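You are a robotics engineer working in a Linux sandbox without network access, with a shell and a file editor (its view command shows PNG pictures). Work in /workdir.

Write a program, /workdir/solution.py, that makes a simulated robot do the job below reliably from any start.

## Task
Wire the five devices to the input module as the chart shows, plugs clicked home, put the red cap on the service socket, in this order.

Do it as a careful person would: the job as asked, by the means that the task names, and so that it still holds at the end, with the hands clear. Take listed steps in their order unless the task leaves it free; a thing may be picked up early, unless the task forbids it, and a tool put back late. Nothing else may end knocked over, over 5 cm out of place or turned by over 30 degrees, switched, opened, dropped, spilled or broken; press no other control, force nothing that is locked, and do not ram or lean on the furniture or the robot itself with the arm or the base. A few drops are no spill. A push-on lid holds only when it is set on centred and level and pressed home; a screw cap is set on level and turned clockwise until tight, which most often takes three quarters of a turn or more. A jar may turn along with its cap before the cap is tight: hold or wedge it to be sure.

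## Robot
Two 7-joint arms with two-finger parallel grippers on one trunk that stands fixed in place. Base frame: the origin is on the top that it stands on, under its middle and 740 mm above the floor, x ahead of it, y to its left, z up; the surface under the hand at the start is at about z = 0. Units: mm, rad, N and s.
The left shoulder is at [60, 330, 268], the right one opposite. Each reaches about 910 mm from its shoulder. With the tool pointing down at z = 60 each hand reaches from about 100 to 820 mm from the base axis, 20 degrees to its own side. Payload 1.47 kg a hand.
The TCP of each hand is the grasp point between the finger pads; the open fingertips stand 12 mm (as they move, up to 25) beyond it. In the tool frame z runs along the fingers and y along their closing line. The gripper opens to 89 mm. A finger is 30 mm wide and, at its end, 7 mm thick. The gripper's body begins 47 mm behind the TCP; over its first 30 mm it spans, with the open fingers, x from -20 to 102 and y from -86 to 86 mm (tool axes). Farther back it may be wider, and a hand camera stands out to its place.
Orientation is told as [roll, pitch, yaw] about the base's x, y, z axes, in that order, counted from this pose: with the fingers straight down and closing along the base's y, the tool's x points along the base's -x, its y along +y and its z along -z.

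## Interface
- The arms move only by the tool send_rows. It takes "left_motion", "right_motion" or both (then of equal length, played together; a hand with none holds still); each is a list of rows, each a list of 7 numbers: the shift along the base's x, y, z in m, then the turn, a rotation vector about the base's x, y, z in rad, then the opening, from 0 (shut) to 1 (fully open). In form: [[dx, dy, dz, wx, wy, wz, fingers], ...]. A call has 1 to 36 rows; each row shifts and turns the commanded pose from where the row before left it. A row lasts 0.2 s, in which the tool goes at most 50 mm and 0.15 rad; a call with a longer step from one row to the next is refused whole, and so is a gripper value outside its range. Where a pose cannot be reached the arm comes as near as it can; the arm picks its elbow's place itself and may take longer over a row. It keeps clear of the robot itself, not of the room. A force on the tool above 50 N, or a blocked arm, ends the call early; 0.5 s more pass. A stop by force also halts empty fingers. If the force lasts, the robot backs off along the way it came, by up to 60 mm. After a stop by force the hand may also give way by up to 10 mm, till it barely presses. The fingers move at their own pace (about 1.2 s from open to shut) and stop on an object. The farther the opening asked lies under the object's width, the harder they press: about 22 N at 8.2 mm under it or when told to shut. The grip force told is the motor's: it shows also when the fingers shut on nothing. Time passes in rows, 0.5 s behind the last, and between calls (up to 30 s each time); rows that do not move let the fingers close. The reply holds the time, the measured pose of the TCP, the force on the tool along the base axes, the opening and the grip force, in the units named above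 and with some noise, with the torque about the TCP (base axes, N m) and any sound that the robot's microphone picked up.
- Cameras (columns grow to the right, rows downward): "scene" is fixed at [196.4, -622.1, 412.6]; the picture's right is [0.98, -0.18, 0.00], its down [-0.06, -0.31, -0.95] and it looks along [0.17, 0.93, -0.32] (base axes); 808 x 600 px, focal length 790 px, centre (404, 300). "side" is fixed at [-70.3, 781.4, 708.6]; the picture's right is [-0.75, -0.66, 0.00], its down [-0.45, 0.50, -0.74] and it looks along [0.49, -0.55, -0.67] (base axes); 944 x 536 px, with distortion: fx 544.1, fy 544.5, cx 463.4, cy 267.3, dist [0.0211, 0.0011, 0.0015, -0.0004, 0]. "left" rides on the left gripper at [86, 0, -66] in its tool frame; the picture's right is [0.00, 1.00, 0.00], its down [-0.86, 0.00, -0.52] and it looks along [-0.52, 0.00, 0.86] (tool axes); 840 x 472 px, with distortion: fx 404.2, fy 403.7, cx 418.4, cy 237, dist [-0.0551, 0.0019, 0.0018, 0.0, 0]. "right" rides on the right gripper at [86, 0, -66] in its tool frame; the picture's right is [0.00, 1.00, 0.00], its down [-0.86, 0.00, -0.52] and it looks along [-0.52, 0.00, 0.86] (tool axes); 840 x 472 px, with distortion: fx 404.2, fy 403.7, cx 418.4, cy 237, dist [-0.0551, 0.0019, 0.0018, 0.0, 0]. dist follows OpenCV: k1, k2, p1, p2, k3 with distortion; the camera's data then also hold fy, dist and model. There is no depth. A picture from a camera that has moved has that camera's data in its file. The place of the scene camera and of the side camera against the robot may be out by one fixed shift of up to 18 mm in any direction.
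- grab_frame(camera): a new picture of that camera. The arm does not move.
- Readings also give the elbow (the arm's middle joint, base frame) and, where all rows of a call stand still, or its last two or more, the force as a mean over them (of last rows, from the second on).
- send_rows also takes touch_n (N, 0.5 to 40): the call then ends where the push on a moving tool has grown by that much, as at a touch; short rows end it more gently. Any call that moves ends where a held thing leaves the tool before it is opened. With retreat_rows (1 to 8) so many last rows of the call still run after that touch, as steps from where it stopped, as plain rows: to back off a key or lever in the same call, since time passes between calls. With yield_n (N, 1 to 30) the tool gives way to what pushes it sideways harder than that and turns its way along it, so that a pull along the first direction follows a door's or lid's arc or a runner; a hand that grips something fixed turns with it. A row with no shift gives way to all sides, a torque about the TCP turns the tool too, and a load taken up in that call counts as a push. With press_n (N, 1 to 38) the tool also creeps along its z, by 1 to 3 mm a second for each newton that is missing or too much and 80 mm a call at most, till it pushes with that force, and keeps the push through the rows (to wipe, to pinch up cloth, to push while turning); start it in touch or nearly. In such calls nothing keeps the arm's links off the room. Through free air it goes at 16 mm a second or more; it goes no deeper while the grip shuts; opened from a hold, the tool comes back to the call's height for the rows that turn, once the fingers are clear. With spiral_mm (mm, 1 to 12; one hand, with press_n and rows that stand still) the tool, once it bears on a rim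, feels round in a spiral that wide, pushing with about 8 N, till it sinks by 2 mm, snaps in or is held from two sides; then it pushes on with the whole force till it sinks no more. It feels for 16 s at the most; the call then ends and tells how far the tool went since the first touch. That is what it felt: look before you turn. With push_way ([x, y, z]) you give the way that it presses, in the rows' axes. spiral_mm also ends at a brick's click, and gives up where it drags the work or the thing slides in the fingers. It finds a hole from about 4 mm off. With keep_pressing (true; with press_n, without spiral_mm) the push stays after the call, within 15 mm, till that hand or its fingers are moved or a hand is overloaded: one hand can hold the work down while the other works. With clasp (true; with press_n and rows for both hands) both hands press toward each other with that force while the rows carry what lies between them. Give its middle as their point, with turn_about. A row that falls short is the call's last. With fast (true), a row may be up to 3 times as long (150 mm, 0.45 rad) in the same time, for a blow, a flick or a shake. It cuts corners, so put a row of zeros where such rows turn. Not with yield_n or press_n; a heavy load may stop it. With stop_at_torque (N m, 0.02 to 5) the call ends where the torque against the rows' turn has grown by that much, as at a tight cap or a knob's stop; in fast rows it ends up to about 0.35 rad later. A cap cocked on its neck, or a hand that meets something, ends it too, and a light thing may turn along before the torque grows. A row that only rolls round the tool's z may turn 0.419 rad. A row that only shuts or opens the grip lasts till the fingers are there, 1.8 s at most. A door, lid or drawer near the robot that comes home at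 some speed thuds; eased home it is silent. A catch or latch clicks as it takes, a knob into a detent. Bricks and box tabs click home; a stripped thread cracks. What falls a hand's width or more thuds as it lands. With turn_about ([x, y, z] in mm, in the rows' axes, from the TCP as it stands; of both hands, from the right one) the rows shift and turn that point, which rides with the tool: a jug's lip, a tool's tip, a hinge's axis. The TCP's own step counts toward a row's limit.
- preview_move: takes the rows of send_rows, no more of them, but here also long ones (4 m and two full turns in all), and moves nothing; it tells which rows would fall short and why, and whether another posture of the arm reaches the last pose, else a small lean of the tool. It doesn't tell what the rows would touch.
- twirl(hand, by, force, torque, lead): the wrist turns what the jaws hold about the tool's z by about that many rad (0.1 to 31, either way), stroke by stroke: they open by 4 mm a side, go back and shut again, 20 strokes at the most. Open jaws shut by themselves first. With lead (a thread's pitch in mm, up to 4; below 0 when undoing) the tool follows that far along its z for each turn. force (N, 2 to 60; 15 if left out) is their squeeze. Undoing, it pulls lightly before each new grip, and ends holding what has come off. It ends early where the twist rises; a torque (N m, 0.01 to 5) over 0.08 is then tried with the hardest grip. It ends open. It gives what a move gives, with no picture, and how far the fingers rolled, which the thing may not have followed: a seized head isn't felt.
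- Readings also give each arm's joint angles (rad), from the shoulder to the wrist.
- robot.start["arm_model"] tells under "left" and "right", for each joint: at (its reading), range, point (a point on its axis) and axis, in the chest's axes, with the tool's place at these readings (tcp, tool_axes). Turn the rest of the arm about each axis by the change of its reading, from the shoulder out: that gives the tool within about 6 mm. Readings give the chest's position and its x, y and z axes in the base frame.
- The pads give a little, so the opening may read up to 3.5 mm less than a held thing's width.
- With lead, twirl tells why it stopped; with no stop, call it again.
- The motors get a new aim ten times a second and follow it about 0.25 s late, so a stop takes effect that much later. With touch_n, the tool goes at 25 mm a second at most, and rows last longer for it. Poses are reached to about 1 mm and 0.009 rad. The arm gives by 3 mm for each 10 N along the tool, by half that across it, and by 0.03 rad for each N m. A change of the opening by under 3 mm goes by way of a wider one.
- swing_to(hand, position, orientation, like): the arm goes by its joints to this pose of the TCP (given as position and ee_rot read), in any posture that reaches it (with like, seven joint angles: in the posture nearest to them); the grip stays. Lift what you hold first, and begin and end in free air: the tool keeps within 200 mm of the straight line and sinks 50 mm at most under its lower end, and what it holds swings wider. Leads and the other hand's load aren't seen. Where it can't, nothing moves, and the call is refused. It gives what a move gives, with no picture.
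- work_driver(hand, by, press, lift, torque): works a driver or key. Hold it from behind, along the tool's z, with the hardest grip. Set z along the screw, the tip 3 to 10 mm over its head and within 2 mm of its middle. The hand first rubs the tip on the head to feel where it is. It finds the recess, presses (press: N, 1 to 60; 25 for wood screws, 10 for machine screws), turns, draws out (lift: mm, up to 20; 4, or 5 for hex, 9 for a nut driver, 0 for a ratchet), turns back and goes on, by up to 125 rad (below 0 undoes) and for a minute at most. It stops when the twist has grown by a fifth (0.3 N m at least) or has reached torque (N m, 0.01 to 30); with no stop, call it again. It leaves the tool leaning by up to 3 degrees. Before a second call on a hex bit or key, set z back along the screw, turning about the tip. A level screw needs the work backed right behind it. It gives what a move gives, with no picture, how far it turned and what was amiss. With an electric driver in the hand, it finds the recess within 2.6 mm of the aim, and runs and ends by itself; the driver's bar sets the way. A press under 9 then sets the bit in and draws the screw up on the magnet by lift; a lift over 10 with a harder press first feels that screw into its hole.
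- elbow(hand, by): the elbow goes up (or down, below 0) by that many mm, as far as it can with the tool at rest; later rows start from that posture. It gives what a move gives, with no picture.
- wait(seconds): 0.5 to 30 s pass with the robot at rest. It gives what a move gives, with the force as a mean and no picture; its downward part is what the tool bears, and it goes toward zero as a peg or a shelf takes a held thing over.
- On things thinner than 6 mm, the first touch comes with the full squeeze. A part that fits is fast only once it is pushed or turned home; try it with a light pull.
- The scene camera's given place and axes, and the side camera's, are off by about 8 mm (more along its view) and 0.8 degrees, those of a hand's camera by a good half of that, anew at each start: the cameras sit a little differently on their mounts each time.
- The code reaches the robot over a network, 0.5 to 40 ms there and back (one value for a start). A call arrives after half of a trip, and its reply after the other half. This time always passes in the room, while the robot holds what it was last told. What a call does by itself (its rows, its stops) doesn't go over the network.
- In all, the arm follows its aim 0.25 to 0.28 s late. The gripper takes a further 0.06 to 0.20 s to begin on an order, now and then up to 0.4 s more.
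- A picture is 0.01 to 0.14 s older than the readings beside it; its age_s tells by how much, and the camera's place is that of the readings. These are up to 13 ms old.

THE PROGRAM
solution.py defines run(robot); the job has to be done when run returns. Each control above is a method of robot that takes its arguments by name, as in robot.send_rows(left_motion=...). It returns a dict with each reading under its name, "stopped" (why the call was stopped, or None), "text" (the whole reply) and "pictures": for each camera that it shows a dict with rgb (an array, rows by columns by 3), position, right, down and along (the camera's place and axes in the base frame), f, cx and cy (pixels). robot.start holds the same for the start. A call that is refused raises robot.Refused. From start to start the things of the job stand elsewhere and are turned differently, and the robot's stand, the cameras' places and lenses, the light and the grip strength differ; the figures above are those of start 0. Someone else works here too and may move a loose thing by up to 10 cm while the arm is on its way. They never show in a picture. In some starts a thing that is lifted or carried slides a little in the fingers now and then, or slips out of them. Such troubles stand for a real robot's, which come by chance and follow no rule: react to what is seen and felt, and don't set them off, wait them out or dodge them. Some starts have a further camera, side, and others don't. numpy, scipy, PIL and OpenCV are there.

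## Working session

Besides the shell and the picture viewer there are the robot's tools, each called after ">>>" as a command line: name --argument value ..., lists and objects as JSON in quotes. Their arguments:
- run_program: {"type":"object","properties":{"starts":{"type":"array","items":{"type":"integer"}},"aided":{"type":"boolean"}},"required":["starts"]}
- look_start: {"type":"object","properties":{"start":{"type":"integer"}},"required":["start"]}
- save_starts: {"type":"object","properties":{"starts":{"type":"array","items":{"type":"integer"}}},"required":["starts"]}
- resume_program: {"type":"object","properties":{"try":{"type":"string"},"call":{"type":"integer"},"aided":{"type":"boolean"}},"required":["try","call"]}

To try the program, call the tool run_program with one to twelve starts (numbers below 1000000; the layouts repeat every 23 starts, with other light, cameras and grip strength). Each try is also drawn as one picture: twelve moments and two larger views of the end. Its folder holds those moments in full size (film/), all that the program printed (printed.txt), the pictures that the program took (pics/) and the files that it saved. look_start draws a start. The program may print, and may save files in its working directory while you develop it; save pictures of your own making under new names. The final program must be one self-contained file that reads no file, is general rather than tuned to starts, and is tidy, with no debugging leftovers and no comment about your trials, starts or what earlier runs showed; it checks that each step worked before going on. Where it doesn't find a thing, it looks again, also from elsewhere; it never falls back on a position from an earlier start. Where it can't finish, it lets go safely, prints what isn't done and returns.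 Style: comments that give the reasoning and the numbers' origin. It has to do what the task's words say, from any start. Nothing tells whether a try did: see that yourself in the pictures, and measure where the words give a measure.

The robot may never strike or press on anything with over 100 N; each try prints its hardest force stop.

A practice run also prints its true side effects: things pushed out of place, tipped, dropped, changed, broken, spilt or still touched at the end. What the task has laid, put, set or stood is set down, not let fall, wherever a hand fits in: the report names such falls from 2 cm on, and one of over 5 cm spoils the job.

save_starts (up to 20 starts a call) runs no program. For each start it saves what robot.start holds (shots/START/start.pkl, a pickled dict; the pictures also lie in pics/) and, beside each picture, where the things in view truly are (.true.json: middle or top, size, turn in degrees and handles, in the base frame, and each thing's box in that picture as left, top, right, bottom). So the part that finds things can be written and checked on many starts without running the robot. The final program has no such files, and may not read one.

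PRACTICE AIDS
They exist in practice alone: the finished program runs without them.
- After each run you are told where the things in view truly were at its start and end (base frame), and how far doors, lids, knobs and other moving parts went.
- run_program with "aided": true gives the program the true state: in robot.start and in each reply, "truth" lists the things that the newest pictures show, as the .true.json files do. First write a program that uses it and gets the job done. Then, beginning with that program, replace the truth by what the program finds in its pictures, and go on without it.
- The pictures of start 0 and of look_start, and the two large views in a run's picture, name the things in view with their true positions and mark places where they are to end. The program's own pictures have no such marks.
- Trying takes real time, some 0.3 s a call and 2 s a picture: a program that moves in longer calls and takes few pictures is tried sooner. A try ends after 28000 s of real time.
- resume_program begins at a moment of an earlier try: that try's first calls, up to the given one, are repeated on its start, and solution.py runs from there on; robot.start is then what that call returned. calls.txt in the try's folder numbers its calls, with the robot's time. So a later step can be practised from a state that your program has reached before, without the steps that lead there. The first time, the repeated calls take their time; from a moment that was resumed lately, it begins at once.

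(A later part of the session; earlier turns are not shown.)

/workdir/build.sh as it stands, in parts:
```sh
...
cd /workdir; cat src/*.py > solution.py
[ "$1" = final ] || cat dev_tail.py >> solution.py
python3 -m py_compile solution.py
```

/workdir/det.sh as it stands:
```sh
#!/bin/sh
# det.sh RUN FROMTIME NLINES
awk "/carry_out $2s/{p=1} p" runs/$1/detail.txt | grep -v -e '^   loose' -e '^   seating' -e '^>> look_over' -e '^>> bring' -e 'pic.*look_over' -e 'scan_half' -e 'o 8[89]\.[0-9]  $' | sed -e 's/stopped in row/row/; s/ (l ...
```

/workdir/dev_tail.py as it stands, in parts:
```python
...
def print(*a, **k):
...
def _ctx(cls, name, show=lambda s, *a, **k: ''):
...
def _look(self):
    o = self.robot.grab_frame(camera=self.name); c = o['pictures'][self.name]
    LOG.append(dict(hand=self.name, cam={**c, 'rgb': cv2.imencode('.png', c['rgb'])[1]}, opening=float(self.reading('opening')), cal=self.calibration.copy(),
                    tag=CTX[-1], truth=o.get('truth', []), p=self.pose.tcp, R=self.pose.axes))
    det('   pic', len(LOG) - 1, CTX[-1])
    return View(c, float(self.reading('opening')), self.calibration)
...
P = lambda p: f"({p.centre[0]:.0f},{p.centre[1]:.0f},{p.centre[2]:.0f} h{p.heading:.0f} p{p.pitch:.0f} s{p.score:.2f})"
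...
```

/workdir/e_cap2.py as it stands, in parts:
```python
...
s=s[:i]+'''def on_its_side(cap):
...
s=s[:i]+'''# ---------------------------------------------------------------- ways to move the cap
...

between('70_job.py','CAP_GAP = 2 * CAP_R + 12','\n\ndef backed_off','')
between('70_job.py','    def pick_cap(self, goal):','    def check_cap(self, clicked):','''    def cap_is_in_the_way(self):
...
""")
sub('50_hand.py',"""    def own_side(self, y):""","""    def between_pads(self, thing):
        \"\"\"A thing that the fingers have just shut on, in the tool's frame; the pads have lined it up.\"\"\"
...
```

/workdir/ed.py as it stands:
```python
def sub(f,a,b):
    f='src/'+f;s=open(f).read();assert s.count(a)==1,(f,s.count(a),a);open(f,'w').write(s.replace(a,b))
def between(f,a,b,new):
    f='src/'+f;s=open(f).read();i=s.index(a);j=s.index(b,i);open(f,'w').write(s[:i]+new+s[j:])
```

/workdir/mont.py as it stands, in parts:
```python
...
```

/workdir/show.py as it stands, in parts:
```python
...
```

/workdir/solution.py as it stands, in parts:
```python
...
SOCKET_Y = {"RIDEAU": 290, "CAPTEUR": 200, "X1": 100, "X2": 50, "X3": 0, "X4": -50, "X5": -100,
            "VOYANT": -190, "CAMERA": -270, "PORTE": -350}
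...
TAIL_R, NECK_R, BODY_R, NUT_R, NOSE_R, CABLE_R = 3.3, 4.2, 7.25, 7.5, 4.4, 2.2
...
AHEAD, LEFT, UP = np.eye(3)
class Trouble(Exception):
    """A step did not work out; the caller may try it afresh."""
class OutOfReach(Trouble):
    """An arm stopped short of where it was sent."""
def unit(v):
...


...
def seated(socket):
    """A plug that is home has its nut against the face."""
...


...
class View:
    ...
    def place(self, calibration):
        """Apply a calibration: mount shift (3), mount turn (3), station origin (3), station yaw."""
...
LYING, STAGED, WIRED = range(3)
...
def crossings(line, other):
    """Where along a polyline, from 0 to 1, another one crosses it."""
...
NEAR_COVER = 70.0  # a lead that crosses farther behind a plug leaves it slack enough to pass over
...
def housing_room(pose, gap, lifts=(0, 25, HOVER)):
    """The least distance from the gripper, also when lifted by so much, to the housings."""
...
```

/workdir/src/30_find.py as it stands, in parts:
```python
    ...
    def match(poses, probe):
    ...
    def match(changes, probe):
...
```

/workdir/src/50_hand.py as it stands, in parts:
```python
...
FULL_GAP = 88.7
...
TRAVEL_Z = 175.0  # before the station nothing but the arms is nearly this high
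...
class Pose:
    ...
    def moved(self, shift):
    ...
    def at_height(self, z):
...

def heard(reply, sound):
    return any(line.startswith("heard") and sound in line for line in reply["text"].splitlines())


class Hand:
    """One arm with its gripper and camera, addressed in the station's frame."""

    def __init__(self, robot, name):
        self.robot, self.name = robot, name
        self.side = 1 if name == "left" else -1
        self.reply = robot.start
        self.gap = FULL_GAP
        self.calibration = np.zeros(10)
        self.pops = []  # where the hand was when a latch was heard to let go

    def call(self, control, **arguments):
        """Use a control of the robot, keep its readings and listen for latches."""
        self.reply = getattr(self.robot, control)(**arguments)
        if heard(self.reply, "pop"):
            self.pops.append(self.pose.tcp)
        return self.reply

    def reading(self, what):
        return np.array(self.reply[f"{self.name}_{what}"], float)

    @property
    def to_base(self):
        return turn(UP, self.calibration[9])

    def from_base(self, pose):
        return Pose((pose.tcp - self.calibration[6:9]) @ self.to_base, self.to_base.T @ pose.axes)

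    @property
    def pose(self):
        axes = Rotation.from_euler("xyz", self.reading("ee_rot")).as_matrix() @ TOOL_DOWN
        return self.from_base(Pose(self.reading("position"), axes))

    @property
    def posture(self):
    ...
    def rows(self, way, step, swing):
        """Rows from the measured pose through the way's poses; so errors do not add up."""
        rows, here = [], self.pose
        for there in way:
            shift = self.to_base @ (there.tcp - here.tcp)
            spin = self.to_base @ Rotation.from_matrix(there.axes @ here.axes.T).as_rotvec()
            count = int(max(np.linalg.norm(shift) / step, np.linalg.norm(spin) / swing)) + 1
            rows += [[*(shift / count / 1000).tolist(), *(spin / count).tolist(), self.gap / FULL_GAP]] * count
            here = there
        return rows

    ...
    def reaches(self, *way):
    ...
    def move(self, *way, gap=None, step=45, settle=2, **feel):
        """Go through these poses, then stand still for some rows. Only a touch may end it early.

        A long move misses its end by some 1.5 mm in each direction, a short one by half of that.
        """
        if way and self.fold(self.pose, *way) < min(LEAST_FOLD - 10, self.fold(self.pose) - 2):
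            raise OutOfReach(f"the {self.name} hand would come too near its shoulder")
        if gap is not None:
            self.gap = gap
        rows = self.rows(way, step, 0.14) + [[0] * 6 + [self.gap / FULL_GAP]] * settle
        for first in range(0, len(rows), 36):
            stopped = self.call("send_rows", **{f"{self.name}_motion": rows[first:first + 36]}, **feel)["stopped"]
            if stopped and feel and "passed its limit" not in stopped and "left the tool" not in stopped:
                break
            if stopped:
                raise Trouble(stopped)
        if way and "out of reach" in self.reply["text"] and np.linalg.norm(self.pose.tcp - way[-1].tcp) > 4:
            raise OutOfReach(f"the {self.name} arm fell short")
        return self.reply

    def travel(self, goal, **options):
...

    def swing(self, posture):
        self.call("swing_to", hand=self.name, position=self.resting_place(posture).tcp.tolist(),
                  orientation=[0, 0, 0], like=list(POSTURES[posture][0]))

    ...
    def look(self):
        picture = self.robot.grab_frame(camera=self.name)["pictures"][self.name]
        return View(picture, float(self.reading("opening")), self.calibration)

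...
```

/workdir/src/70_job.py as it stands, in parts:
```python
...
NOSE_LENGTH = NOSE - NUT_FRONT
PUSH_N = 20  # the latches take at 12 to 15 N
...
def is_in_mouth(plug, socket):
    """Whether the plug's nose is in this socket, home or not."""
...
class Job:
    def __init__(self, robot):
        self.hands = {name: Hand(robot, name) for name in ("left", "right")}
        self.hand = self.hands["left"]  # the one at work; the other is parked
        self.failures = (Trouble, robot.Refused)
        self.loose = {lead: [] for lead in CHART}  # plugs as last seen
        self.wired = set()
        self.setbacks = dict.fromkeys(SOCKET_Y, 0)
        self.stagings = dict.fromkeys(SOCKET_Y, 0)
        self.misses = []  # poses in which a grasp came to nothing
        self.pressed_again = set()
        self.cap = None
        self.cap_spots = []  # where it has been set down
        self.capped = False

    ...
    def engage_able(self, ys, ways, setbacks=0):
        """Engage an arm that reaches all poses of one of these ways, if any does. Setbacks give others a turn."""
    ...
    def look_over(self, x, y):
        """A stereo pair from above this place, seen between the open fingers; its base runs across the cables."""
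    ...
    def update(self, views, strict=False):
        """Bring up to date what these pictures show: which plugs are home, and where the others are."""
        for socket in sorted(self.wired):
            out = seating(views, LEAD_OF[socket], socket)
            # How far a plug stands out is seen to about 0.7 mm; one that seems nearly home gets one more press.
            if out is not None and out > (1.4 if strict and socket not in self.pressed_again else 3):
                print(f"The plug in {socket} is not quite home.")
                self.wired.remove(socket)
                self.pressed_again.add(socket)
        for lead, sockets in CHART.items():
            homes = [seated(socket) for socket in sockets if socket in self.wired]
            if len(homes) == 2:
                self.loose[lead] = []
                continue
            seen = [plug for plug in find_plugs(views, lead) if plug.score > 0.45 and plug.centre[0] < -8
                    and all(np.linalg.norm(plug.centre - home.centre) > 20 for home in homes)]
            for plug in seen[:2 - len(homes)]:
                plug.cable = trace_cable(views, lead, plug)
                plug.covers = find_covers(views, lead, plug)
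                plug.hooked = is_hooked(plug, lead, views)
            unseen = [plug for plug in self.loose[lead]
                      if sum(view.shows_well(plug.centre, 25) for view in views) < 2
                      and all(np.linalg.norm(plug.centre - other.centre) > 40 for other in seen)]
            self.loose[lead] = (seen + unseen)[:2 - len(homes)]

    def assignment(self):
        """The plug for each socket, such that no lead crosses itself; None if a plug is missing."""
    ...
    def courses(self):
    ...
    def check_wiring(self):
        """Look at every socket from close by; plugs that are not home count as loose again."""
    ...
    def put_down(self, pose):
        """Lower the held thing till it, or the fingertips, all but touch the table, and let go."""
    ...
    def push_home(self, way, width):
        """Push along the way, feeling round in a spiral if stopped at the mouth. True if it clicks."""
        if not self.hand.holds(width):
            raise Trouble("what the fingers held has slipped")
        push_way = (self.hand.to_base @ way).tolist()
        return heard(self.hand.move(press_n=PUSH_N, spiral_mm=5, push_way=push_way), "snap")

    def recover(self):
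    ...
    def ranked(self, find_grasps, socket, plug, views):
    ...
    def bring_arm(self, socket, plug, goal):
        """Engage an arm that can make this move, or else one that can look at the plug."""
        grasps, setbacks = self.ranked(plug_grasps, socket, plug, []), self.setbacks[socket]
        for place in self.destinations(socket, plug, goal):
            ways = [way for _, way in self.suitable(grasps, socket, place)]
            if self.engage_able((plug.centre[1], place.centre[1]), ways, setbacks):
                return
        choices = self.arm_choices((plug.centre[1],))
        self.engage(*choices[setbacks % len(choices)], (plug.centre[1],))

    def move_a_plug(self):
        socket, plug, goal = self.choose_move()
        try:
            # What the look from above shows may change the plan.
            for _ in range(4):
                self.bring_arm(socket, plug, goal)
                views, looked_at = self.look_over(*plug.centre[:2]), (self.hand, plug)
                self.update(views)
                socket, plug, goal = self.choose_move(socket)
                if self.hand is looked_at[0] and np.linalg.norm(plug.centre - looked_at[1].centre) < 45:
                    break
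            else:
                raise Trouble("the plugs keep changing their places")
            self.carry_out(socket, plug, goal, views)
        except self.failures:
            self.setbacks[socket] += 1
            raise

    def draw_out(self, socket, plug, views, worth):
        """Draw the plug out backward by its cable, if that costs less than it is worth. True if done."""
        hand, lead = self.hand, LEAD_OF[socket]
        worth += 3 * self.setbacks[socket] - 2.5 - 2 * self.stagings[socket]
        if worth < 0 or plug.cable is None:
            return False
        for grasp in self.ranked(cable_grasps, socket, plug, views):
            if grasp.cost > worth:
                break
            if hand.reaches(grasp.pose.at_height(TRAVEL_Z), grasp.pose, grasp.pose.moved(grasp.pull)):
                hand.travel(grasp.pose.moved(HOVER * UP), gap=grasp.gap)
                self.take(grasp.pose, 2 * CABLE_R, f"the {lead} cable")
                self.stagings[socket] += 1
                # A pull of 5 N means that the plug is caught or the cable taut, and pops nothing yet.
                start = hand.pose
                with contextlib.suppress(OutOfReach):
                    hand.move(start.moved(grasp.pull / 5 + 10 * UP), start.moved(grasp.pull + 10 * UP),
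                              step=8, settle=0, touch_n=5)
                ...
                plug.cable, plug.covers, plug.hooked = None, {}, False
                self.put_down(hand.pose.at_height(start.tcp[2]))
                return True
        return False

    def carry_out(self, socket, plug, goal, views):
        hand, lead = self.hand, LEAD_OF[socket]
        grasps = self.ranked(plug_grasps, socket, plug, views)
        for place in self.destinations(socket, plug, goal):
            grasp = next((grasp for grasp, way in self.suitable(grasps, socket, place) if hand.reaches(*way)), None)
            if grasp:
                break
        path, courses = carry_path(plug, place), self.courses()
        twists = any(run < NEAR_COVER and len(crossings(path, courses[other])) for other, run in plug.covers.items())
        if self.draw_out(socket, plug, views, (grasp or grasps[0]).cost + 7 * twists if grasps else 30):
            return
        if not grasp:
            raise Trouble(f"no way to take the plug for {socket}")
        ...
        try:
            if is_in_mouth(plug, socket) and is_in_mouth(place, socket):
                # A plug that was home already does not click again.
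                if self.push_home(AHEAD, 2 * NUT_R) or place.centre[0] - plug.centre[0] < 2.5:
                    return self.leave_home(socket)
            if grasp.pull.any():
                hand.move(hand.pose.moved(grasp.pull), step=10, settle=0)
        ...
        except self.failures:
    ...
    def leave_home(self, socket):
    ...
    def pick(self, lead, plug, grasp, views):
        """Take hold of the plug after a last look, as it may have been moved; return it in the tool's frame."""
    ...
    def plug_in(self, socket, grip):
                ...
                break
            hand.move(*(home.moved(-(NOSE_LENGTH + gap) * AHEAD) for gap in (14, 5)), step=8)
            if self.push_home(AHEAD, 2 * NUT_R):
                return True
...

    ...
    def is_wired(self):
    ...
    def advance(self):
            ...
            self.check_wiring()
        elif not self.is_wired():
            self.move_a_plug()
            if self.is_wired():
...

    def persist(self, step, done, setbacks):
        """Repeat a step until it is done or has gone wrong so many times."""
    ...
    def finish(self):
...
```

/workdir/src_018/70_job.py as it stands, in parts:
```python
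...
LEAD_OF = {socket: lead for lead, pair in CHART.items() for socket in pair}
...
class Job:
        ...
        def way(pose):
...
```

```bash
cd /workdir && grep -h "press_n" runs/020_start{4,21,10}/detail.txt | cut -c1-260 | sed 's/{.press_n.*5}//' | head -24; grep -B3 -A12 "does not go into" runs/020_start4/sum.txt runs/020_start10/sum.txt | cut -d- -f2- | cut -c1-130 | grep -B4 -A2 "does not go"
```

```text
   r 129.1 [ -16.8 -350.3   67.2] e  f [-1.7  0.4  0.5] o 15.7  ['the right tool went since the first touch: [20.3, -2.9, 6.3]', 'stopped in row 2 (right hand): it sank and bears again, or is held from two sides']
   r 141.4 [ -17.6 -349.6   71.9] e  f [-4.5  0.7 -0.2] o 15.1  ['the right tool went since the first touch: [2.5, 0.6, 1.0]', 'stopped in row 2 (right hand): it sank and bears again, or is held from two sides']
   r 188.4 [ -24.9 -190.4   65.4] e  f [-1.2  0.4 -0.7] o 15.6  ['the right tool went since the first touch: [8.4, -0.3, 0.6]', 'heard: snap', 'stopped in row 2 (right hand): it sank and bears again, or is held from two sides']
   l 226.5 [-24.4 199.5  66. ] e  f [-1.1  0.6  0.3] o 15.7  ['the left tool went since the first touch: [12.1, 0.4, 3.6]', 'heard: snap', 'stopped in row 2 (left hand): it sank and bears again, or is held from two sides']
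   l 257.3 [-24.  100.4  65.6] e  f [-1.5 -0.4  0.2] o 15.9  ['the left tool went since the first touch: [7.9, 0.4, 0.7]', 'heard: snap', 'stopped in row 2 (left hand): it sank and bears again, or is held from two sides']
   l 325.2 [-24.5  50.8  66.8] e  f [-0.9  0.6  1. ] o 15.8  ['the left tool went since the first touch: [8.6, -0.1, 0.6]', 'heard: snap', 'stopped in row 2 (left hand): it sank and bears again, or is held from two sides']
   l 358.6 [-23.6  -0.1  66.1] e  f [-1.6  1.6 -1.1] o 15.3  ['the left tool went since the first touch: [6.7, -0.4, 1.0]', 'heard: snap', 'stopped in row 2 (left hand): it sank and bears again, or is held from two sides']
   l 392.7 [-22.5 -50.6  66. ] e  f [-0.5 -0.2 -0.4] o 15.6  ['the left tool went since the first touch: [8.4, -0.4, 0.6]', 'heard: snap', 'stopped in row 2 (left hand): it sank and bears again, or is held from two sides']
   r 426.1 [ -25.8 -100.    66.2] e  f [-1.1 -0.4 -0.2] o 15.4  ['the right tool went since the first touch: [7.7, -0.1, 0.8]', 'heard: snap', 'stopped in row 2 (right hand): it sank and bears again, or is held from two sides']
   r 461.5 [ -24.5 -270.2   64.7] e  f [-1.  -0.1  1.3] o 15.3  ['the right tool went since the first touch: [7.8, -0.1, 0.2]', 'heard: snap', 'stopped in row 2 (right hand): it sank and bears again, or is held from two sides']
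   l 490.6 [-23.8 301.2  63.1] e  f [-0.6 -0.1 -0.3] o 14.9  ['the left tool went since the first touch: [11.9, 2.0, 2.6]', 'heard: snap', 'stopped in row 2 (left hand): it sank and bears again, or is held from two sides']
   r 520.4 [ -28.5 -350.6   64.2] e  f [-1.9  0.3  0.4] o 15.4  ['the right tool went since the first touch: [12.1, 1.0, 2.0]', 'heard: snap', 'stopped in row 2 (right hand): it sank and bears again, or is held from two sides']
   r 571.9 [ 22.5  -0.1 110.2] e  f [-1.  -1.1  1. ] o 18.9  ['the right tool went since the first touch: [0.0, -0.5, -5.1]', 'heard: snap', 'stopped in row 2 (right hand): it sank and bears again, or is held from two sides']
   r 133.5 [ -24.4 -348.4   65.1] e  f [-2.5  0.8  0.3] o 15.6  ['the right tool went since the first touch: [8.4, 0.2, 0.8]', 'heard: snap', 'stopped in row 2 (right hand): it sank and bears again, or is held from two sides']
   r 171.1 [ -24.4 -188.4   65.7] e  f [-1.   1.3 -1.4] o 15.4  ['the right tool went since the first touch: [11.4, -0.8, 0.7]', 'heard: snap', 'stopped in row 2 (right hand): it sank and bears again, or is held from two sides']
   l 204.2 [-24.2 100.5  65.4] e  f [ 0.  -0.4  0.2] o 15.7  ['the left tool went since the first touch: [7.2, 0.1, 0.9]', 'heard: snap', 'stopped in row 2 (left hand): it sank and bears again, or is held from two sides']
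   l 241.2 [-24.  200.6  64.8] e  f [-1.8 -0.4 -0.6] o 15.1  ['the left tool went since the first touch: [11.6, 0.5, 2.1]', 'heard: snap', 'stopped in row 2 (left hand): it sank and bears again, or is held from two sides']
   l 271.7 [-26.1 300.9  62.1] e  f [-0.9  0.6  0.4] o 14.8  ['the left tool went since the first touch: [8.4, 0.7, 1.3]', 'heard: snap', 'stopped in row 2 (left hand): it sank and bears again, or is held from two sides']
   l 303.6 [-23.7  51.4  65.8] e  f [-1.5  0.9  1. ] o 15.2  ['the left tool went since the first touch: [8.5, 0.2, 1.1]', 'heard: snap', 'stopped in row 2 (left hand): it sank and bears again, or is held from two sides']
   l 364.0 [-23.9   0.5  64.8] e  f [-1.3  0.5  1.2] o 14.7  ['the left tool went since the first touch: [7.6, -0.5, 1.2]', 'heard: snap', 'stopped in row 2 (left hand): it sank and bears again, or is held from two sides']
   l 395.7 [-22.  -49.6  65.2] e  f [-1.2  0.3  1.5] o 15.6  ['the left tool went since the first touch: [8.0, -0.2, 0.8]', 'heard: snap', 'stopped in row 2 (left hand): it sank and bears again, or is held from two sides']
   r 427.8 [-23.6 -98.8  66.8] e  f [-1.7 -0.3  0.3] o 15.0  ['the right tool went since the first touch: [8.3, -0.4, 1.0]', 'heard: snap', 'stopped in row 2 (right hand): it sank and bears again, or is held from two sides']
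   r 456.8 [ -24.5 -268.4   67.4] e  f [-1.3  0.2  0.4] o 15.4  ['the right tool went since the first touch: [8.0, 0.4, 1.1]', 'heard: snap', 'stopped in row 2 (right hand): it sank and bears again, or is held from two sides']
   r 508.3 [ 22.    1.3 112.3] e  f [0.6 0.7 1.3] o 18.3  ['the right tool went since the first touch: [0.6, -0.3, -2.4]', 'heard: snap', 'stopped in row 2 (right hand): it sank and bears again, or is held from two sides']
   held (-54,-350,37 h0 p12 s0.83) nose moved [-3.8  0.5 -2.5]
   push plug_in no snap [ -17.6 -349.6   71.9]
   lay (-80,-350,8 h0 p0 s0.00)
runs/020_start4/sum.txt:Setback: the plug does not go into PORTE.
165s #26 ri orange VOYANT (-95,-70,7 h-10 p-1 s0.98)  
199s #30 li purple CAPTEUR (-58,70,7 h-2 p-0 s0.98)  
--
-
   push plug_in no snap [-51.9 102.6  54.4]
   push plug_in no snap [-49.7  99.9  62.1]
   lay (-80,100,8 h0 p0 s0.00)
runs/020_start10/sum.txt:Setback: the plug does not go into X1.
465s #56 li black X4 (-68,-125,8 h-29 p-1 s0.95)  
497s #60 ri blue X5 (-55,-253,8 h2 p-3 s0.97)  
```

```bash
cd /workdir && grep "360.7" runs/020_start6/detail.txt; grep "1367.8" runs/020_start6/detail.txt; echo; grep -h "heard" runs/0{15,17,18,20}*/detail.txt | grep -o "heard: [^']*" | sort | uniq -c; echo; grep -h "no snap" runs/0{15,17,18,20}*/sum.txt | grep -v cap; ./det.sh 020_start4 '(9[0-9]|1[01][0-9])' 1; awk '/carry_out .*PORTE/{p=1} p' runs/020_start4/detail.txt | head -22 | cut -c1-200; awk '/no snap/{if(!n++)print NR}' runs/020_start10/detail.txt
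```

```text
   r 360.7 [ -20.1 -269.7   62.3] e  f [ 1.3  1.7 -2.1] o 15.3 {'press_n': 20, 'spiral_mm': 5} ['the right tool went since the first touch: [11.8, 0.3, -2.2]', 'heard: snap', 'stopped in row 2 (right hand): the force on the tool passed its limit at 50 N (the readings are from after the stop)']
   l 1367.8 [-27.9 287.7  61. ] e  f [ 2.8  0.8 -9.5] o 15.1 {'press_n': 20, 'spiral_mm': 5} ['the left tool went since the first touch: [3.0, 1.0, 0.6]', 'stopped in row 2 (left hand): the force on the tool passed its limit at 50 N (the readings are from after the stop)']

      3 heard: pop
      1 heard: pop, pop
      1 heard: pop, thud
    307 heard: snap
      1 heard: snap, thud

   push plug_in no snap [-16.9 304.6  63.9]
   push carry_out no snap [-25.5   0.8  60.6]
   push plug_in no snap [-51.9 102.6  54.4]
   push plug_in no snap [-49.7  99.9  62.1]
   push plug_in no snap [ -16.8 -350.3   67.2]
   push plug_in no snap [ -17.6 -349.6   71.9]
   push plug_in no snap [ -20.1 -269.7   62.3]
   push carry_out no snap [ -24.6 -187.5   65.5]
   push carry_out no snap [ -27.5 -348.2   63.3]
   push carry_out no snap [-24.8 199.4  61.9]
   push carry_out no snap [ -25.8 -349.    62.2]
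   push carry_out no snap [-27.9 287.7  61. ]
   push carry_out no snap [-24.4 200.   62. ]
   push carry_out no snap [-21.4 -51.2  64.2]
>> carry_out 104s #21 ro blue PORTE (-74,-356,8 h-2 p-1 s1.00)  
>> carry_out 104s #21 ro blue PORTE (-74,-356,8 h-2 p-1 s1.00)  
>> draw_out 
>> pick 
   r 111.0 [ -79.4 -357.2   81.1] e [ 3.1 -1.6  2.8] f [-0.1  0.9  0.3] o 25.3  
   pic 21 pick
   r 113.5 [ -83.  -352.5   42.4] e [-0.5  3.1 -0.9] f [-0.5  0.7 -0.9] o 25.3 {'touch_n': 4} 
   r 116.6 [ -82.8 -355.7   26.8] e [-0.3 -0.1  0.5] f [-0.1 -0.1  0.4] o 25.3 {'touch_n': 4} ['stopped in row 11 (right hand): TOUCH']
   r 117.9 [ -82.8 -355.7   26.9] e  f [0.  1.4 0.9] o 15.6  
>> plug_in 
   r 120.1 [ -59.3 -352.2   64.8] e [ 0.2 -2.2  1. ] f [-0.4 -0.1  0. ] o 15.1  
   pic 22 plug_in
   held (-50,-352,47 h-0 p0 s0.95) nose moved [ 0.  -0.1  0.9]
   r 122.3 [ -42.6 -347.2   62.4] e [-0.1  2.9 -0.5] f [-0.1  0.3  0.3] o 15.1  
   r 129.1 [ -16.8 -350.3   67.2] e  f [-1.7  0.4  0.5] o 15.7 {'press_n': 20, 'spiral_mm': 5} ['the right tool went since the first touch: [20.3, -2.9, 6.3]', 'stopped in row 2 (right hand): it sank 
PRINT    push plug_in no snap [ -16.8 -350.3   67.2]
   r 131.2 [ -59.7 -350.3   63.1] e [-0.2 -0.1  0.2] f [-0.4  0.5  0.5] o 15.1  
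   pic 23 plug_in
   held (-54,-350,37 h0 p12 s0.83) nose moved [-3.8  0.5 -2.5]
PRINT    held (-54,-350,37 h0 p12 s0.83) nose moved [-3.8  0.5 -2.5]
   r 133.6 [ -34.4 -349.9   71.6] e [-0.6  0.5 -0.4] f [-1.   0.8 -0.8] o 15.1  
   r 141.4 [ -17.6 -349.6   71.9] e  f [-4.5  0.7 -0.2] o 15.1 {'press_n': 20, 'spiral_mm': 5} ['the right tool went since the first touch: [2.5, 0.6, 1.0]', 'stopped in row 2 (right hand): it sank an
PRINT    push plug_in no snap [ -17.6 -349.6   71.9]
363
```

```bash
cd /workdir && cat > t_app.py <<'E'
import glob,re,numpy as np
np.set_printoptions(precision=2,suppress=True)
vec=lambda s:np.array(s.split(),float)
rows=[];pairs=[]
for f in sorted(glob.glob('runs/0[12][0578]_start*/detail.txt')):
    if '010_' in f: continue
    prev=[]
    for l in open(f):
        m=re.match(r'   ([lr]) ([\d.]+) \[([^\]]*)\] e (?:\[([^\]]*)\])? ?f \[([^\]]*)\] o ([\d.]+) (.*)',l)
        if not m: continue
        if 'spiral' in l and vec(m[3])[0]<0 and len(prev)>1 and prev[-1][4] and prev[-2][4]:
            w=re.search(r'touch: \[([^\]]*)\]',l);w=vec(w[1].replace(',',' ')) if w else np.zeros(3)
            rows.append((f,m[2],vec(prev[-2][4]),vec(prev[-1][4]),w,'snap' in l,float(m[2])-float(prev[-1][2]),vec(m[3])))
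        prev.append(m)
e0=np.array([r[2] for r in rows]);e1=np.array([r[3] for r in rows]);w=np.array([r[4] for r in rows]);T=np.array([r[6] for r in rows])
print(len(rows),'before',e0.mean(0),e0.std(0),'approach',e1.mean(0),e1.std(0),'corr',[round(np.corrcoef(e0[:,k],e1[:,k])[0,1],2) for k in range(3)])
lat=np.hypot(e1[:,1],e1[:,2])
for a,b in ((0,.8),(.8,1.3),(1.3,1.8),(1.8,2.4),(2.4,9)):
    k=(lat>=a)&(lat<b);print(a,b,k.sum(),'fail',sum(not r[5] for r,q in zip(rows,k) if q),'went>10',(w[k,0]>10).mean().round(2),'time',T[k].mean().round(1))
print('went',np.percentile(w,[5,25,50,75,95,100],axis=0).T)
big=w[:,0]>10;print('big: went',w[big].mean(0),'e',e1[big].mean(0),'small',w[~big].mean(0),e1[~big].mean(0))
print('endx',np.percentile([r[7][0] for r in rows],[1,5,25,50,75,95,99,100]))
E
python3 t_app.py; sed -n 350,372p runs/020_start10/detail.txt | cut -c1-210; grep -n "X1" runs/020_start10/sum.txt
```

```text
289 before [-0.07 -0.06 -0.27] [0.94 0.88 0.87] approach [-0.11  0.07  0.01] [0.76 0.79 0.75] corr [np.float64(-0.64), np.float64(-0.65), np.float64(-0.66)]
0 0.8 123 fail 2 went>10 0.12 time 4.1
0.8 1.3 105 fail 2 went>10 0.22 time 4.2
1.3 1.8 37 fail 0 went>10 0.19 time 4.5
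1.8 2.4 17 fail 0 went>10 0.53 time 5.0
2.4 9 7 fail 1 went>10 0.57 time 4.7
went [[ 6.9   7.4   8.    8.7  11.76 20.3 ]
 [-0.76 -0.1   0.1   0.3   0.7   3.6 ]
 [ 0.3   0.8   1.    1.3   3.7   6.3 ]]
big: went [11.58 -0.07  2.47] e [-0.09  0.03 -0.5 ] small [7.72 0.13 0.93] [-0.11  0.08  0.14]
endx [-33.9  -28.26 -25.7  -24.9  -24.1  -22.34 -17.6  -16.8 ]
>> pick    cost 3.9 gap 25.0 (-10,0,20 h180 p10 s0.00)
   l 391.6 [-169.9  102.3   78.7] e [-1.4 -0.8  0.4] f [1.1 0.  0.4] o 24.9  
   pic 51 pick
   l 394.2 [-167.7  104.4   42.9] e [ 0.7  1.3 -0.4] f [ 0.2 -0.7  0.5] o 24.9 {'touch_n': 4} 
   l 397.1 [-168.1  102.7   27.3] e [ 0.3 -0.4  1. ] f [-0.3  0.6  2.8] o 24.9 {'touch_n': 4} ['stopped in row 10 (left hand): TOUCH']
   l 402.6 [-168.1  102.7   27.4] e  f [ 0.   0.3 -1.5] o 15.9  
>> plug_in 
   l 405.9 [-62.8 100.7  63.2] e [-0.   0.7 -0.6] f [0.3 0.4 0.5] o 15.2  
   pic 52 plug_in
   held (-50,101,46 h-2 p-16 s0.64) nose moved [-1.  -1.2 -6.5]
PRINT    held (-50,101,46 h-2 p-16 s0.64) nose moved [-1.  -1.2 -6.5]
   l 408.6 [-52.5  99.3  58. ] e [-2.3 -0.4 -0.1] f [-3.8 -0.9 -1.1] o 15.2  
   l 425.6 [-51.9 102.6  54.4] e  f [-8.8 -2.9 -1.1] o 15.2 {'press_n': 20, 'spiral_mm': 5} ['the left tool went since the first touch: [0.8, 3.4, -3.4]']
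PRINT    push plug_in no snap [-51.9 102.6  54.4]
   l 427.1 [-62.2 102.3  60.5] e [5.  2.6 2.4] f [-0.3 -0.5 -0.5] o 15.2  
   pic 53 plug_in
   held (-45,102,47 h-0 p-2 s0.62) nose moved [ 0.1 -1.1 -1.3]
   l 429.3 [-52.1  99.7  56.7] e [-1.2 -0.4 -0.8] f [-4.4 -0.4 -0.7] o 15.2  
   l 446.2 [-49.7  99.9  62.1] e  f [-8.2  2.   0.3] o 15.2 {'press_n': 20, 'spiral_mm': 5} ['the left tool went since the first touch: [2.3, 0.4, 5.3]']
PRINT    push plug_in no snap [-49.7  99.9  62.1]
   l 447.8 [-63.7  98.3  59.8] e [ 4.2 -1.8  2.3] f [-0.9  0.7 -0.5] o 15.2  
>> lay_down    lay (-80,100,8 h0 p0 s0.00)
   l 449.3 [-98.5 100.4  75. ] e [-1.2  0.4 -0.8] f [-0.4  0.1  0.5] o 15.2  
16:380s #51 li yellow X1 (-163,92,8 h-63 p-1 s0.80)  pur-12
22:Setback: the plug does not go into X1.
27:594s #72 ri yellow X1 (-75,94,8 h-36 p-1 s0.95)  pur56
```

```bash
cd /workdir && python3 show.py 020_start10 49-53,71 3 0.6; cat >> t_app.py <<'E'
F=[]
for f in sorted(glob.glob('runs/0[12][0578]_start*/detail.txt')):
    if '010_' in f: continue
    L=[l for l in open(f) if re.match(r'   [lr] \d',l)]
    for a,b in zip(L,L[1:]):
        if 'spiral' in b and 'spiral' not in a and vec(re.search(r'\[([^\]]*)\]',b)[1])[0]<0: F.append(vec(re.search(r' f \[([^\]]*)\]',a)[1]))
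F=np.array(F);print(np.sort(np.linalg.norm(F,axis=1))[-12:],np.sort(F[:,0])[:8])
E
python3 t_app.py | tail -1
```

```text
[1.82 1.83 1.85 1.93 2.03 2.11 2.45 2.45 3.39 3.58 4.06 4.47] [-4.4 -3.8 -1.7 -1.3 -1.2 -1.  -1.  -1. ]
```

View /workdir/v/a.png

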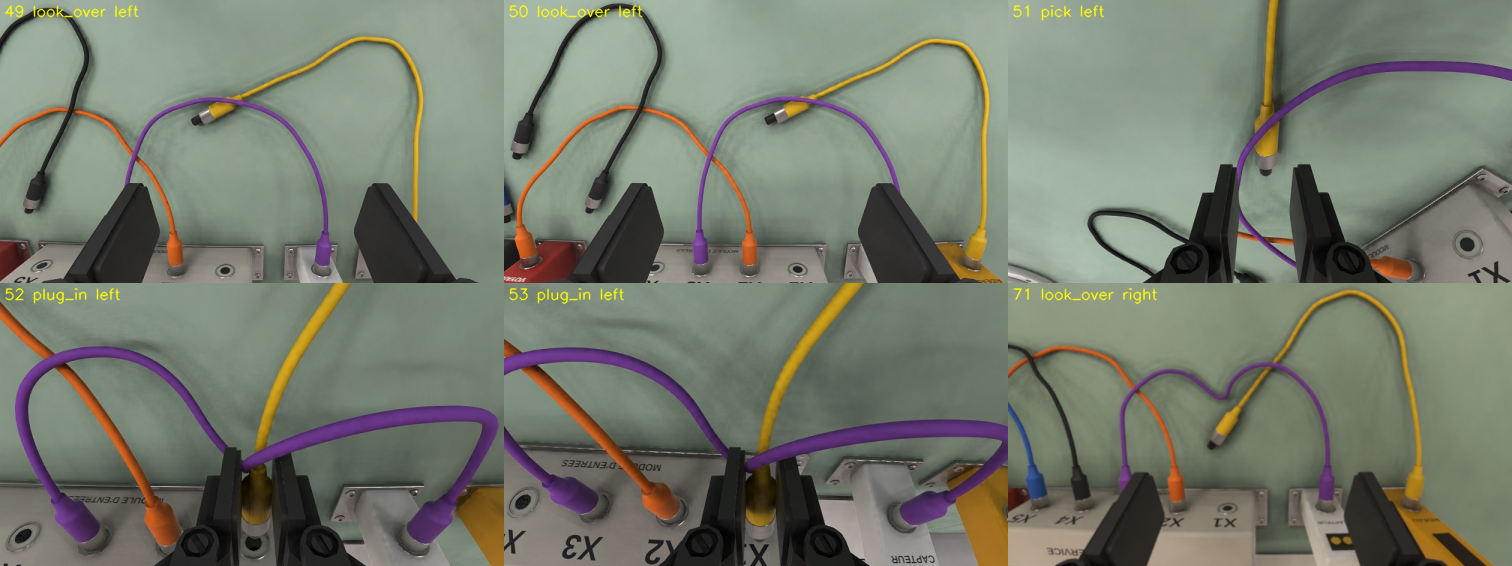

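```bash
cd /workdir && python3 - <<'E'
from ed import *
# hand: sounds, half correction
between('50_hand.py','def heard(reply, sound):','\n\nclass Hand:','''def heard(reply, sound):
    """How often the microphone picked up this sound during a call."""
    return sum(line.count(sound) for line in reply["text"].splitlines() if line.startswith("heard"))
''')
sub('50_hand.py','''        self.pops = []  # where''','''        self.miss = np.zeros(3)  # by how much the last move missed its end
        self.pops = []  # where''')
sub('50_hand.py','''        if heard(self.reply, "pop"):
            self.pops.append(self.pose.tcp)
''','''        self.pops += [self.pose.tcp] * heard(self.reply, "pop")
''')
sub('50_hand.py','''        """Rows from the measured pose through the way's poses; so errors do not add up."""
        rows, here = [], self.pose
''','''        """Rows from the measured pose through the way's poses; so errors do not add up.

        Half of a miss is play in the joints, which the next move takes up by itself.
        """
        rows, here = [], self.pose.moved(-self.miss / 2)
''')
sub('50_hand.py','''        rows = self.rows(way, step, 0.14) + [[0] * 6 + [self.gap / FULL_GAP]] * settle
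''','''        rows = self.rows(way, step, 0.14) + [[0] * 6 + [self.gap / FULL_GAP]] * settle
        self.miss = np.zeros(3)
''')
sub('50_hand.py','''        if way and "out of reach" in self.reply["text"] and np.linalg.norm(self.pose.tcp - way[-1].tcp) > 4:
            raise OutOfReach(f"the {self.name} arm fell short")
        return self.reply
''','''        if way:
            miss = self.pose.tcp - way[-1].tcp
            if "out of reach" in self.reply["text"] and np.linalg.norm(miss) > 4:
                raise OutOfReach(f"the {self.name} arm fell short")
            if settle and not stopped:
                self.miss = np.clip(miss, -4, 4)
        return self.reply
''')
sub('50_hand.py','''    def swing(self, posture):
''','''    def swing(self, posture):
        self.miss = np.zeros(3)
''')
sub('50_hand.py','''picture = self.robot.grab_frame(camera=self.name)["pictures"][self.name]''','''picture = self.call("grab_frame", camera=self.name)["pictures"][self.name]''')
sub('50_hand.py','''    @property
    def posture(self):''','''    @property
    def force(self):
        return self.reading("wrist_force") @ self.to_base

    @property
    def posture(self):''')

# job
sub('70_job.py','''        push_way = (self.hand.to_base @ way).tolist()
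        return heard(self.hand.move(press_n=PUSH_N, spiral_mm=5, push_way=push_way), "snap")
''','''        try:
            self.hand.move(press_n=PUSH_N, spiral_mm=5, push_way=(self.hand.to_base @ way).tolist())
        except Trouble:
            # The jolt at the end of the way may trip the force stop although all is well.
            if not heard(self.hand.reply, "snap"):
                raise
        return heard(self.hand.reply, "snap") > 0
''')
sub('70_job.py','self.pressed_again = set()','self.pressings = dict.fromkeys(SOCKET_Y, 0)')
sub('70_job.py','strict and socket not in self.pressed_again else 3','strict and not self.pressings[socket] else 3')
sub('70_job.py','''                self.pressed_again.add(socket)
''','')
sub('70_job.py','''        grasps, setbacks = self.ranked(plug_grasps, socket, plug, []), self.setbacks[socket]
        for place in''','''        grasps, setbacks = self.ranked(plug_grasps, socket, plug, []), self.setbacks[socket]
        if self.needs_only_a_press(socket, plug):
            ways = [[grasp.pose.at_height(TRAVEL_Z), grasp.pose] for grasp in grasps if grasp.pluggable]
            if self.engage_able((plug.centre[1],), ways[:8], setbacks):
                return
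        for place in''')
sub('70_job.py','''            self.carry_out(socket, plug, goal, views)
''','''            if self.needs_only_a_press(socket, plug):
                self.press_again(socket, plug, views)
            else:
                self.carry_out(socket, plug, goal, views)
''')
sub('70_job.py','''    def draw_out(self, socket''','''    def needs_only_a_press(self, socket, plug):
        """Whether the plug sits in its socket's mouth; after two vain presses it is plugged in anew."""
        return is_in_mouth(plug, socket) and self.pressings[socket] < 2

    def press_again(self, socket, plug, views):
        """Push on such a plug. If it was latched all along it does not click, so the next look decides."""
        hand, lead = self.hand, LEAD_OF[socket]
        self.pressings[socket] += 1
        grasp = next((grasp for grasp in self.ranked(plug_grasps, socket, plug, views)
                      if grasp.pluggable and hand.reaches(grasp.pose.at_height(TRAVEL_Z), grasp.pose)), None)
        if not grasp:
            raise Trouble(f"no way to press on the plug in {socket}")
        self.pick(lead, plug, grasp, views)
        self.loose[lead] = [other for other in self.loose[lead] if other is not plug]
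        hand.move(press_n=PUSH_N, push_way=(hand.to_base @ AHEAD).tolist(), settle=12)
        self.leave_home(socket)

    def draw_out(self, socket''')
sub('70_job.py','''        worth += 3 * self.setbacks[socket] - 2.5 - 2 * self.stagings[socket]
        if worth < 0 or plug.cable is None:''','''        worth += 3 * (self.setbacks[socket] // 2) - 2.5 - 2 * self.stagings[socket]
        if worth < 0 or plug.cable is None or is_in_mouth(plug, socket):''')
sub('70_job.py','''                self.put_down(hand.pose.at_height(start.tcp[2]))
                return True
        return False
''','''                self.put_down(hand.pose.at_height(start.tcp[2]))
                self.slip_free()
                return True
        return False

    def slip_free(self):
        """A cable that the fingers have pushed aside may cling to them: give way to it till it drops off."""
        hand = self.hand
        for _ in range(4):
            hand.move()
            pull = hand.force * (1, 1, 0)
            eased = hand.pose.moved(20 * unit(pull + 1e-6))
            if np.linalg.norm(pull) < 2 or housing_room(eased, hand.gap) < 10:
                return
            hand.move(eased, step=10, settle=0)
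''')
sub('70_job.py','''        twists = any(run < NEAR_COVER and len(crossings(path, courses[other])) for other, run in plug.covers.items())
        if self.draw_out(socket, plug, views, (grasp or grasps[0]).cost + 7 * twists if grasps else 30):''','''        # A lead over the plug's body would be taken along; one just behind it twists if the plug passes over it.
        tangles = any(run < 0 or run < NEAR_COVER and len(crossings(path, courses[other]))
                      for other, run in plug.covers.items())
        if self.draw_out(socket, plug, views, (grasp or grasps[0]).cost + 7 * tangles if grasps else 30):''')
sub('70_job.py','''            if is_in_mouth(plug, socket) and is_in_mouth(place, socket):
                # A plug that was home already does not click again.
                if self.push_home(AHEAD, 2 * NUT_R) or place.centre[0] - plug.centre[0] < 2.5:
                    return self.leave_home(socket)
''','')
sub('70_job.py','''            hand.move(*(home.moved(-(NOSE_LENGTH + gap) * AHEAD) for gap in (14, 5)), step=8)
''','''            # The mouth takes a nose that is a little high more readily than one that is low.
            hand.move(*(home.moved(0.7 * UP - (NOSE_LENGTH + gap) * AHEAD) for gap in (14, 5)), step=8)
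            if hand.force[0] < -3:  # held back before it is there: a cable is caught
                break
''')
sub('70_job.py','''        elif not self.is_wired():
            self.move_a_plug()''','''        elif not self.is_wired():
            self.move_a_plug()''')
s=open('dev_tail.py').read()
s=s.replace("o = self.robot.grab_frame(camera=self.name); c","o = self.call('grab_frame', camera=self.name); c")
s+='''_ctx(Job, 'press_again', lambda s, so, p, v: f"{s.hand.reply['clock']:.0f}s #{len(LOG)} PRESS {so} {P(p)}"); _ctx(Job, 'slip_free')
'''
open('dev_tail.py','w').write(s)
E
cat > exp6.py <<'E'


def _run(robot):
    job = Job(robot)
    job.persist(job.get_bearings, lambda: any(job.loose.values()), 3)
    job.persist(job.advance, lambda: len(job.wired) >= 3 and 'RIDEAU' in job.wired, 5)
    for socket in sorted(job.wired, key=lambda s: s != 'RIDEAU')[:3]:
        job.wired.remove(socket); job.loose[LEAD_OF[socket]].append(seated(socket))
        plug = seated(socket)
        job.bring_arm(socket, plug, WIRED)
        views = job.look_over(*plug.centre[:2]); job.update(views)
        plug = job.assignment()[socket]
        job.press_again(socket, plug, views)
    job.check_wiring()
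    job.finish()
E
./build.sh && python3 chk.py && cat exp6.py >> solution.py
```

```text
undefined set()
unused set()
attr? set()
long [] 1916
```

>>> run_program --starts '[22,20]' --aided true

```text
start 22: the program ran to its end; ended at 8 s after 5 calls; force stops 0; side effects: none; picture: runs/021_start22/film.png
truly, at the start (base frame, mm): yellow lead middle [232.0, 305.0, 3.0]; yellow plug middle [317.0, 398.0, 8.0], turned -63.0 degrees; yellow plug middle [356.0, 319.0, 8.0], turned -63.0 degrees; orange lead middle [248.0, 63.0, 4.0]; orange plug middle [365.0, 108.0, 8.0], turned -90.0 degrees; orange plug middle [365.0, 20.0, 8.0], turned -90.0 degrees; purple lead middle [220.0, 90.0, 3.0]; purple plug middle [329.0, 152.0, 8.0], turned -81.0 degrees; purple plug middle [343.0, 65.0, 8.0], turned -81.0 degrees; black lead middle [238.0, -69.0, 3.0]; black plug middle [352.0, -17.0, 8.0], turned -86.0 degrees; black plug middle [358.0, -105.0, 8.0], turned -86.0 degrees; blue lead middle [204.0, -202.0, 3.0]; blue plug middle [317.0, -147.0, 8.0], turned -85.0 degrees; blue plug middle [325.0, -234.0, 8.0], turned -85.0 degrees; service socket middle [452.0, 100.0, 90.0], turned -90.0 degrees
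truly, at the end (base frame, mm): yellow lead middle [232.0, 305.0, 3.0]; yellow plug middle [317.0, 398.0, 8.0], turned -63.0 degrees; yellow plug middle [356.0, 319.0, 8.0], turned -63.0 degrees; orange lead middle [248.0, 63.0, 4.0]; orange plug middle [365.0, 108.0, 8.0], turned -90.0 degrees; orange plug middle [365.0, 20.0, 8.0], turned -90.0 degrees; purple lead middle [220.0, 90.0, 3.0]; purple plug middle [329.0, 152.0, 8.0], turned -81.0 degrees; purple plug middle [343.0, 65.0, 8.0], turned -81.0 degrees; black lead middle [238.0, -69.0, 3.0]; black plug middle [352.0, -17.0, 8.0], turned -86.0 degrees; black plug middle [358.0, -105.0, 8.0], turned -86.0 degrees; blue lead middle [204.0, -202.0, 3.0]; blue plug middle [317.0, -147.0, 8.0], turned -85.0 degrees; blue plug middle [325.0, -234.0, 8.0], turned -85.0 degrees; service socket middle [452.0, 100.0, 90.0], turned -90.0 degrees
^^^^^^^^^
  File "solution.py", line 1944, in g
    try: return f(self, *a, **k)
                ~^^^^^^^^^^^^^^^
  File "solution.py", line 1934, in g
    try: r = f(self, *a, **k)
             ~^^^^^^^^^^^^^^^
  File "solution.py", line 979, in calibrate
    view = self.look()
  File "solution.py", line 1948, in _look
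    o = self.call('grab_frame', camera=self.name); c = o['pictures'][self.name]
  File "solution.py", line 827, in call
    self.pops += [self.pose.tcp] * heard(self.reply, "pop")
                  ^^^^^^^^^
  File "solution.py", line 842, in pose
    axes = Rotation.from_euler("xyz", self.reading("ee_rot")).as_matrix() @ TOOL_DOWN
                                      ~~~~~~~~~~~~^^^^^^^^^^
  File "solution.py", line 831, in reading
    return np.array(self.reply[f"{self.name}_{what}"], float)
                    ~~~~~~~~~~^^^^^^^^^^^^^^^^^^^^^^^
KeyError: 'left_ee_rot'

cpu 0 MB 103 min 0

start 20: the program ran to its end; ended at 14 s after 5 calls; force stops 0; side effects: none; picture: runs/021_start20/film.png
truly, at the start (base frame, mm): yellow lead middle [220.0, 522.0, 3.0]; yellow plug middle [345.0, 537.0, 8.0], turned -104.0 degrees; yellow plug middle [324.0, 451.0, 8.0], turned -104.0 degrees; orange lead middle [248.0, 252.0, 3.0]; orange plug middle [374.0, 255.0, 8.0], turned -106.0 degrees; orange plug middle [343.0, 173.0, 8.0], turned -110.0 degrees; purple lead middle [220.0, 329.0, 5.0]; purple plug middle [321.0, 403.0, 8.0], turned -70.0 degrees; purple plug middle [342.0, 331.0, 8.0], turned -73.0 degrees; black lead middle [253.0, 65.0, 3.0]; black plug middle [369.0, 111.0, 8.0], turned -89.0 degrees; black plug middle [370.0, 23.0, 8.0], turned -89.0 degrees; blue lead middle [200.0, -83.0, 3.0]; blue plug middle [293.0, 0.0, 8.0], turned -69.0 degrees; blue plug middle [324.0, -82.0, 8.0], turned -69.0 degrees; service socket middle [452.0, 250.0, 90.0], turned -90.0 degrees
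truly, at the end (base frame, mm): yellow lead middle [220.0, 522.0, 3.0]; yellow plug middle [345.0, 537.0, 8.0], turned -104.0 degrees; yellow plug middle [324.0, 451.0, 8.0], turned -104.0 degrees; orange lead middle [248.0, 252.0, 3.0]; orange plug middle [374.0, 255.0, 8.0], turned -106.0 degrees; orange plug middle [343.0, 173.0, 8.0], turned -110.0 degrees; purple lead middle [220.0, 329.0, 5.0]; purple plug middle [321.0, 403.0, 8.0], turned -70.0 degrees; purple plug middle [342.0, 331.0, 8.0], turned -73.0 degrees; black lead middle [253.0, 65.0, 3.0]; black plug middle [369.0, 111.0, 8.0], turned -89.0 degrees; black plug middle [370.0, 23.0, 8.0], turned -89.0 degrees; blue lead middle [200.0, -83.0, 3.0]; blue plug middle [293.0, 0.0, 8.0], turned -69.0 degrees; blue plug middle [324.0, -82.0, 8.0], turned -69.0 degrees; service socket middle [452.0, 250.0, 90.0], turned -90.0 degrees
^^^^^^^^^
  File "solution.py", line 1944, in g
    try: return f(self, *a, **k)
                ~^^^^^^^^^^^^^^^
  File "solution.py", line 1934, in g
    try: r = f(self, *a, **k)
             ~^^^^^^^^^^^^^^^
  File "solution.py", line 979, in calibrate
    view = self.look()
  File "solution.py", line 1948, in _look
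    o = self.call('grab_frame', camera=self.name); c = o['pictures'][self.name]
  File "solution.py", line 827, in call
    self.pops += [self.pose.tcp] * heard(self.reply, "pop")
                  ^^^^^^^^^
  File "solution.py", line 842, in pose
    axes = Rotation.from_euler("xyz", self.reading("ee_rot")).as_matrix() @ TOOL_DOWN
                                      ~~~~~~~~~~~~^^^^^^^^^^
  File "solution.py", line 831, in reading
    return np.array(self.reply[f"{self.name}_{what}"], float)
                    ~~~~~~~~~~^^^^^^^^^^^^^^^^^^^^^^^
KeyError: 'left_ee_rot'

cpu 0 MB 102 min 0
```

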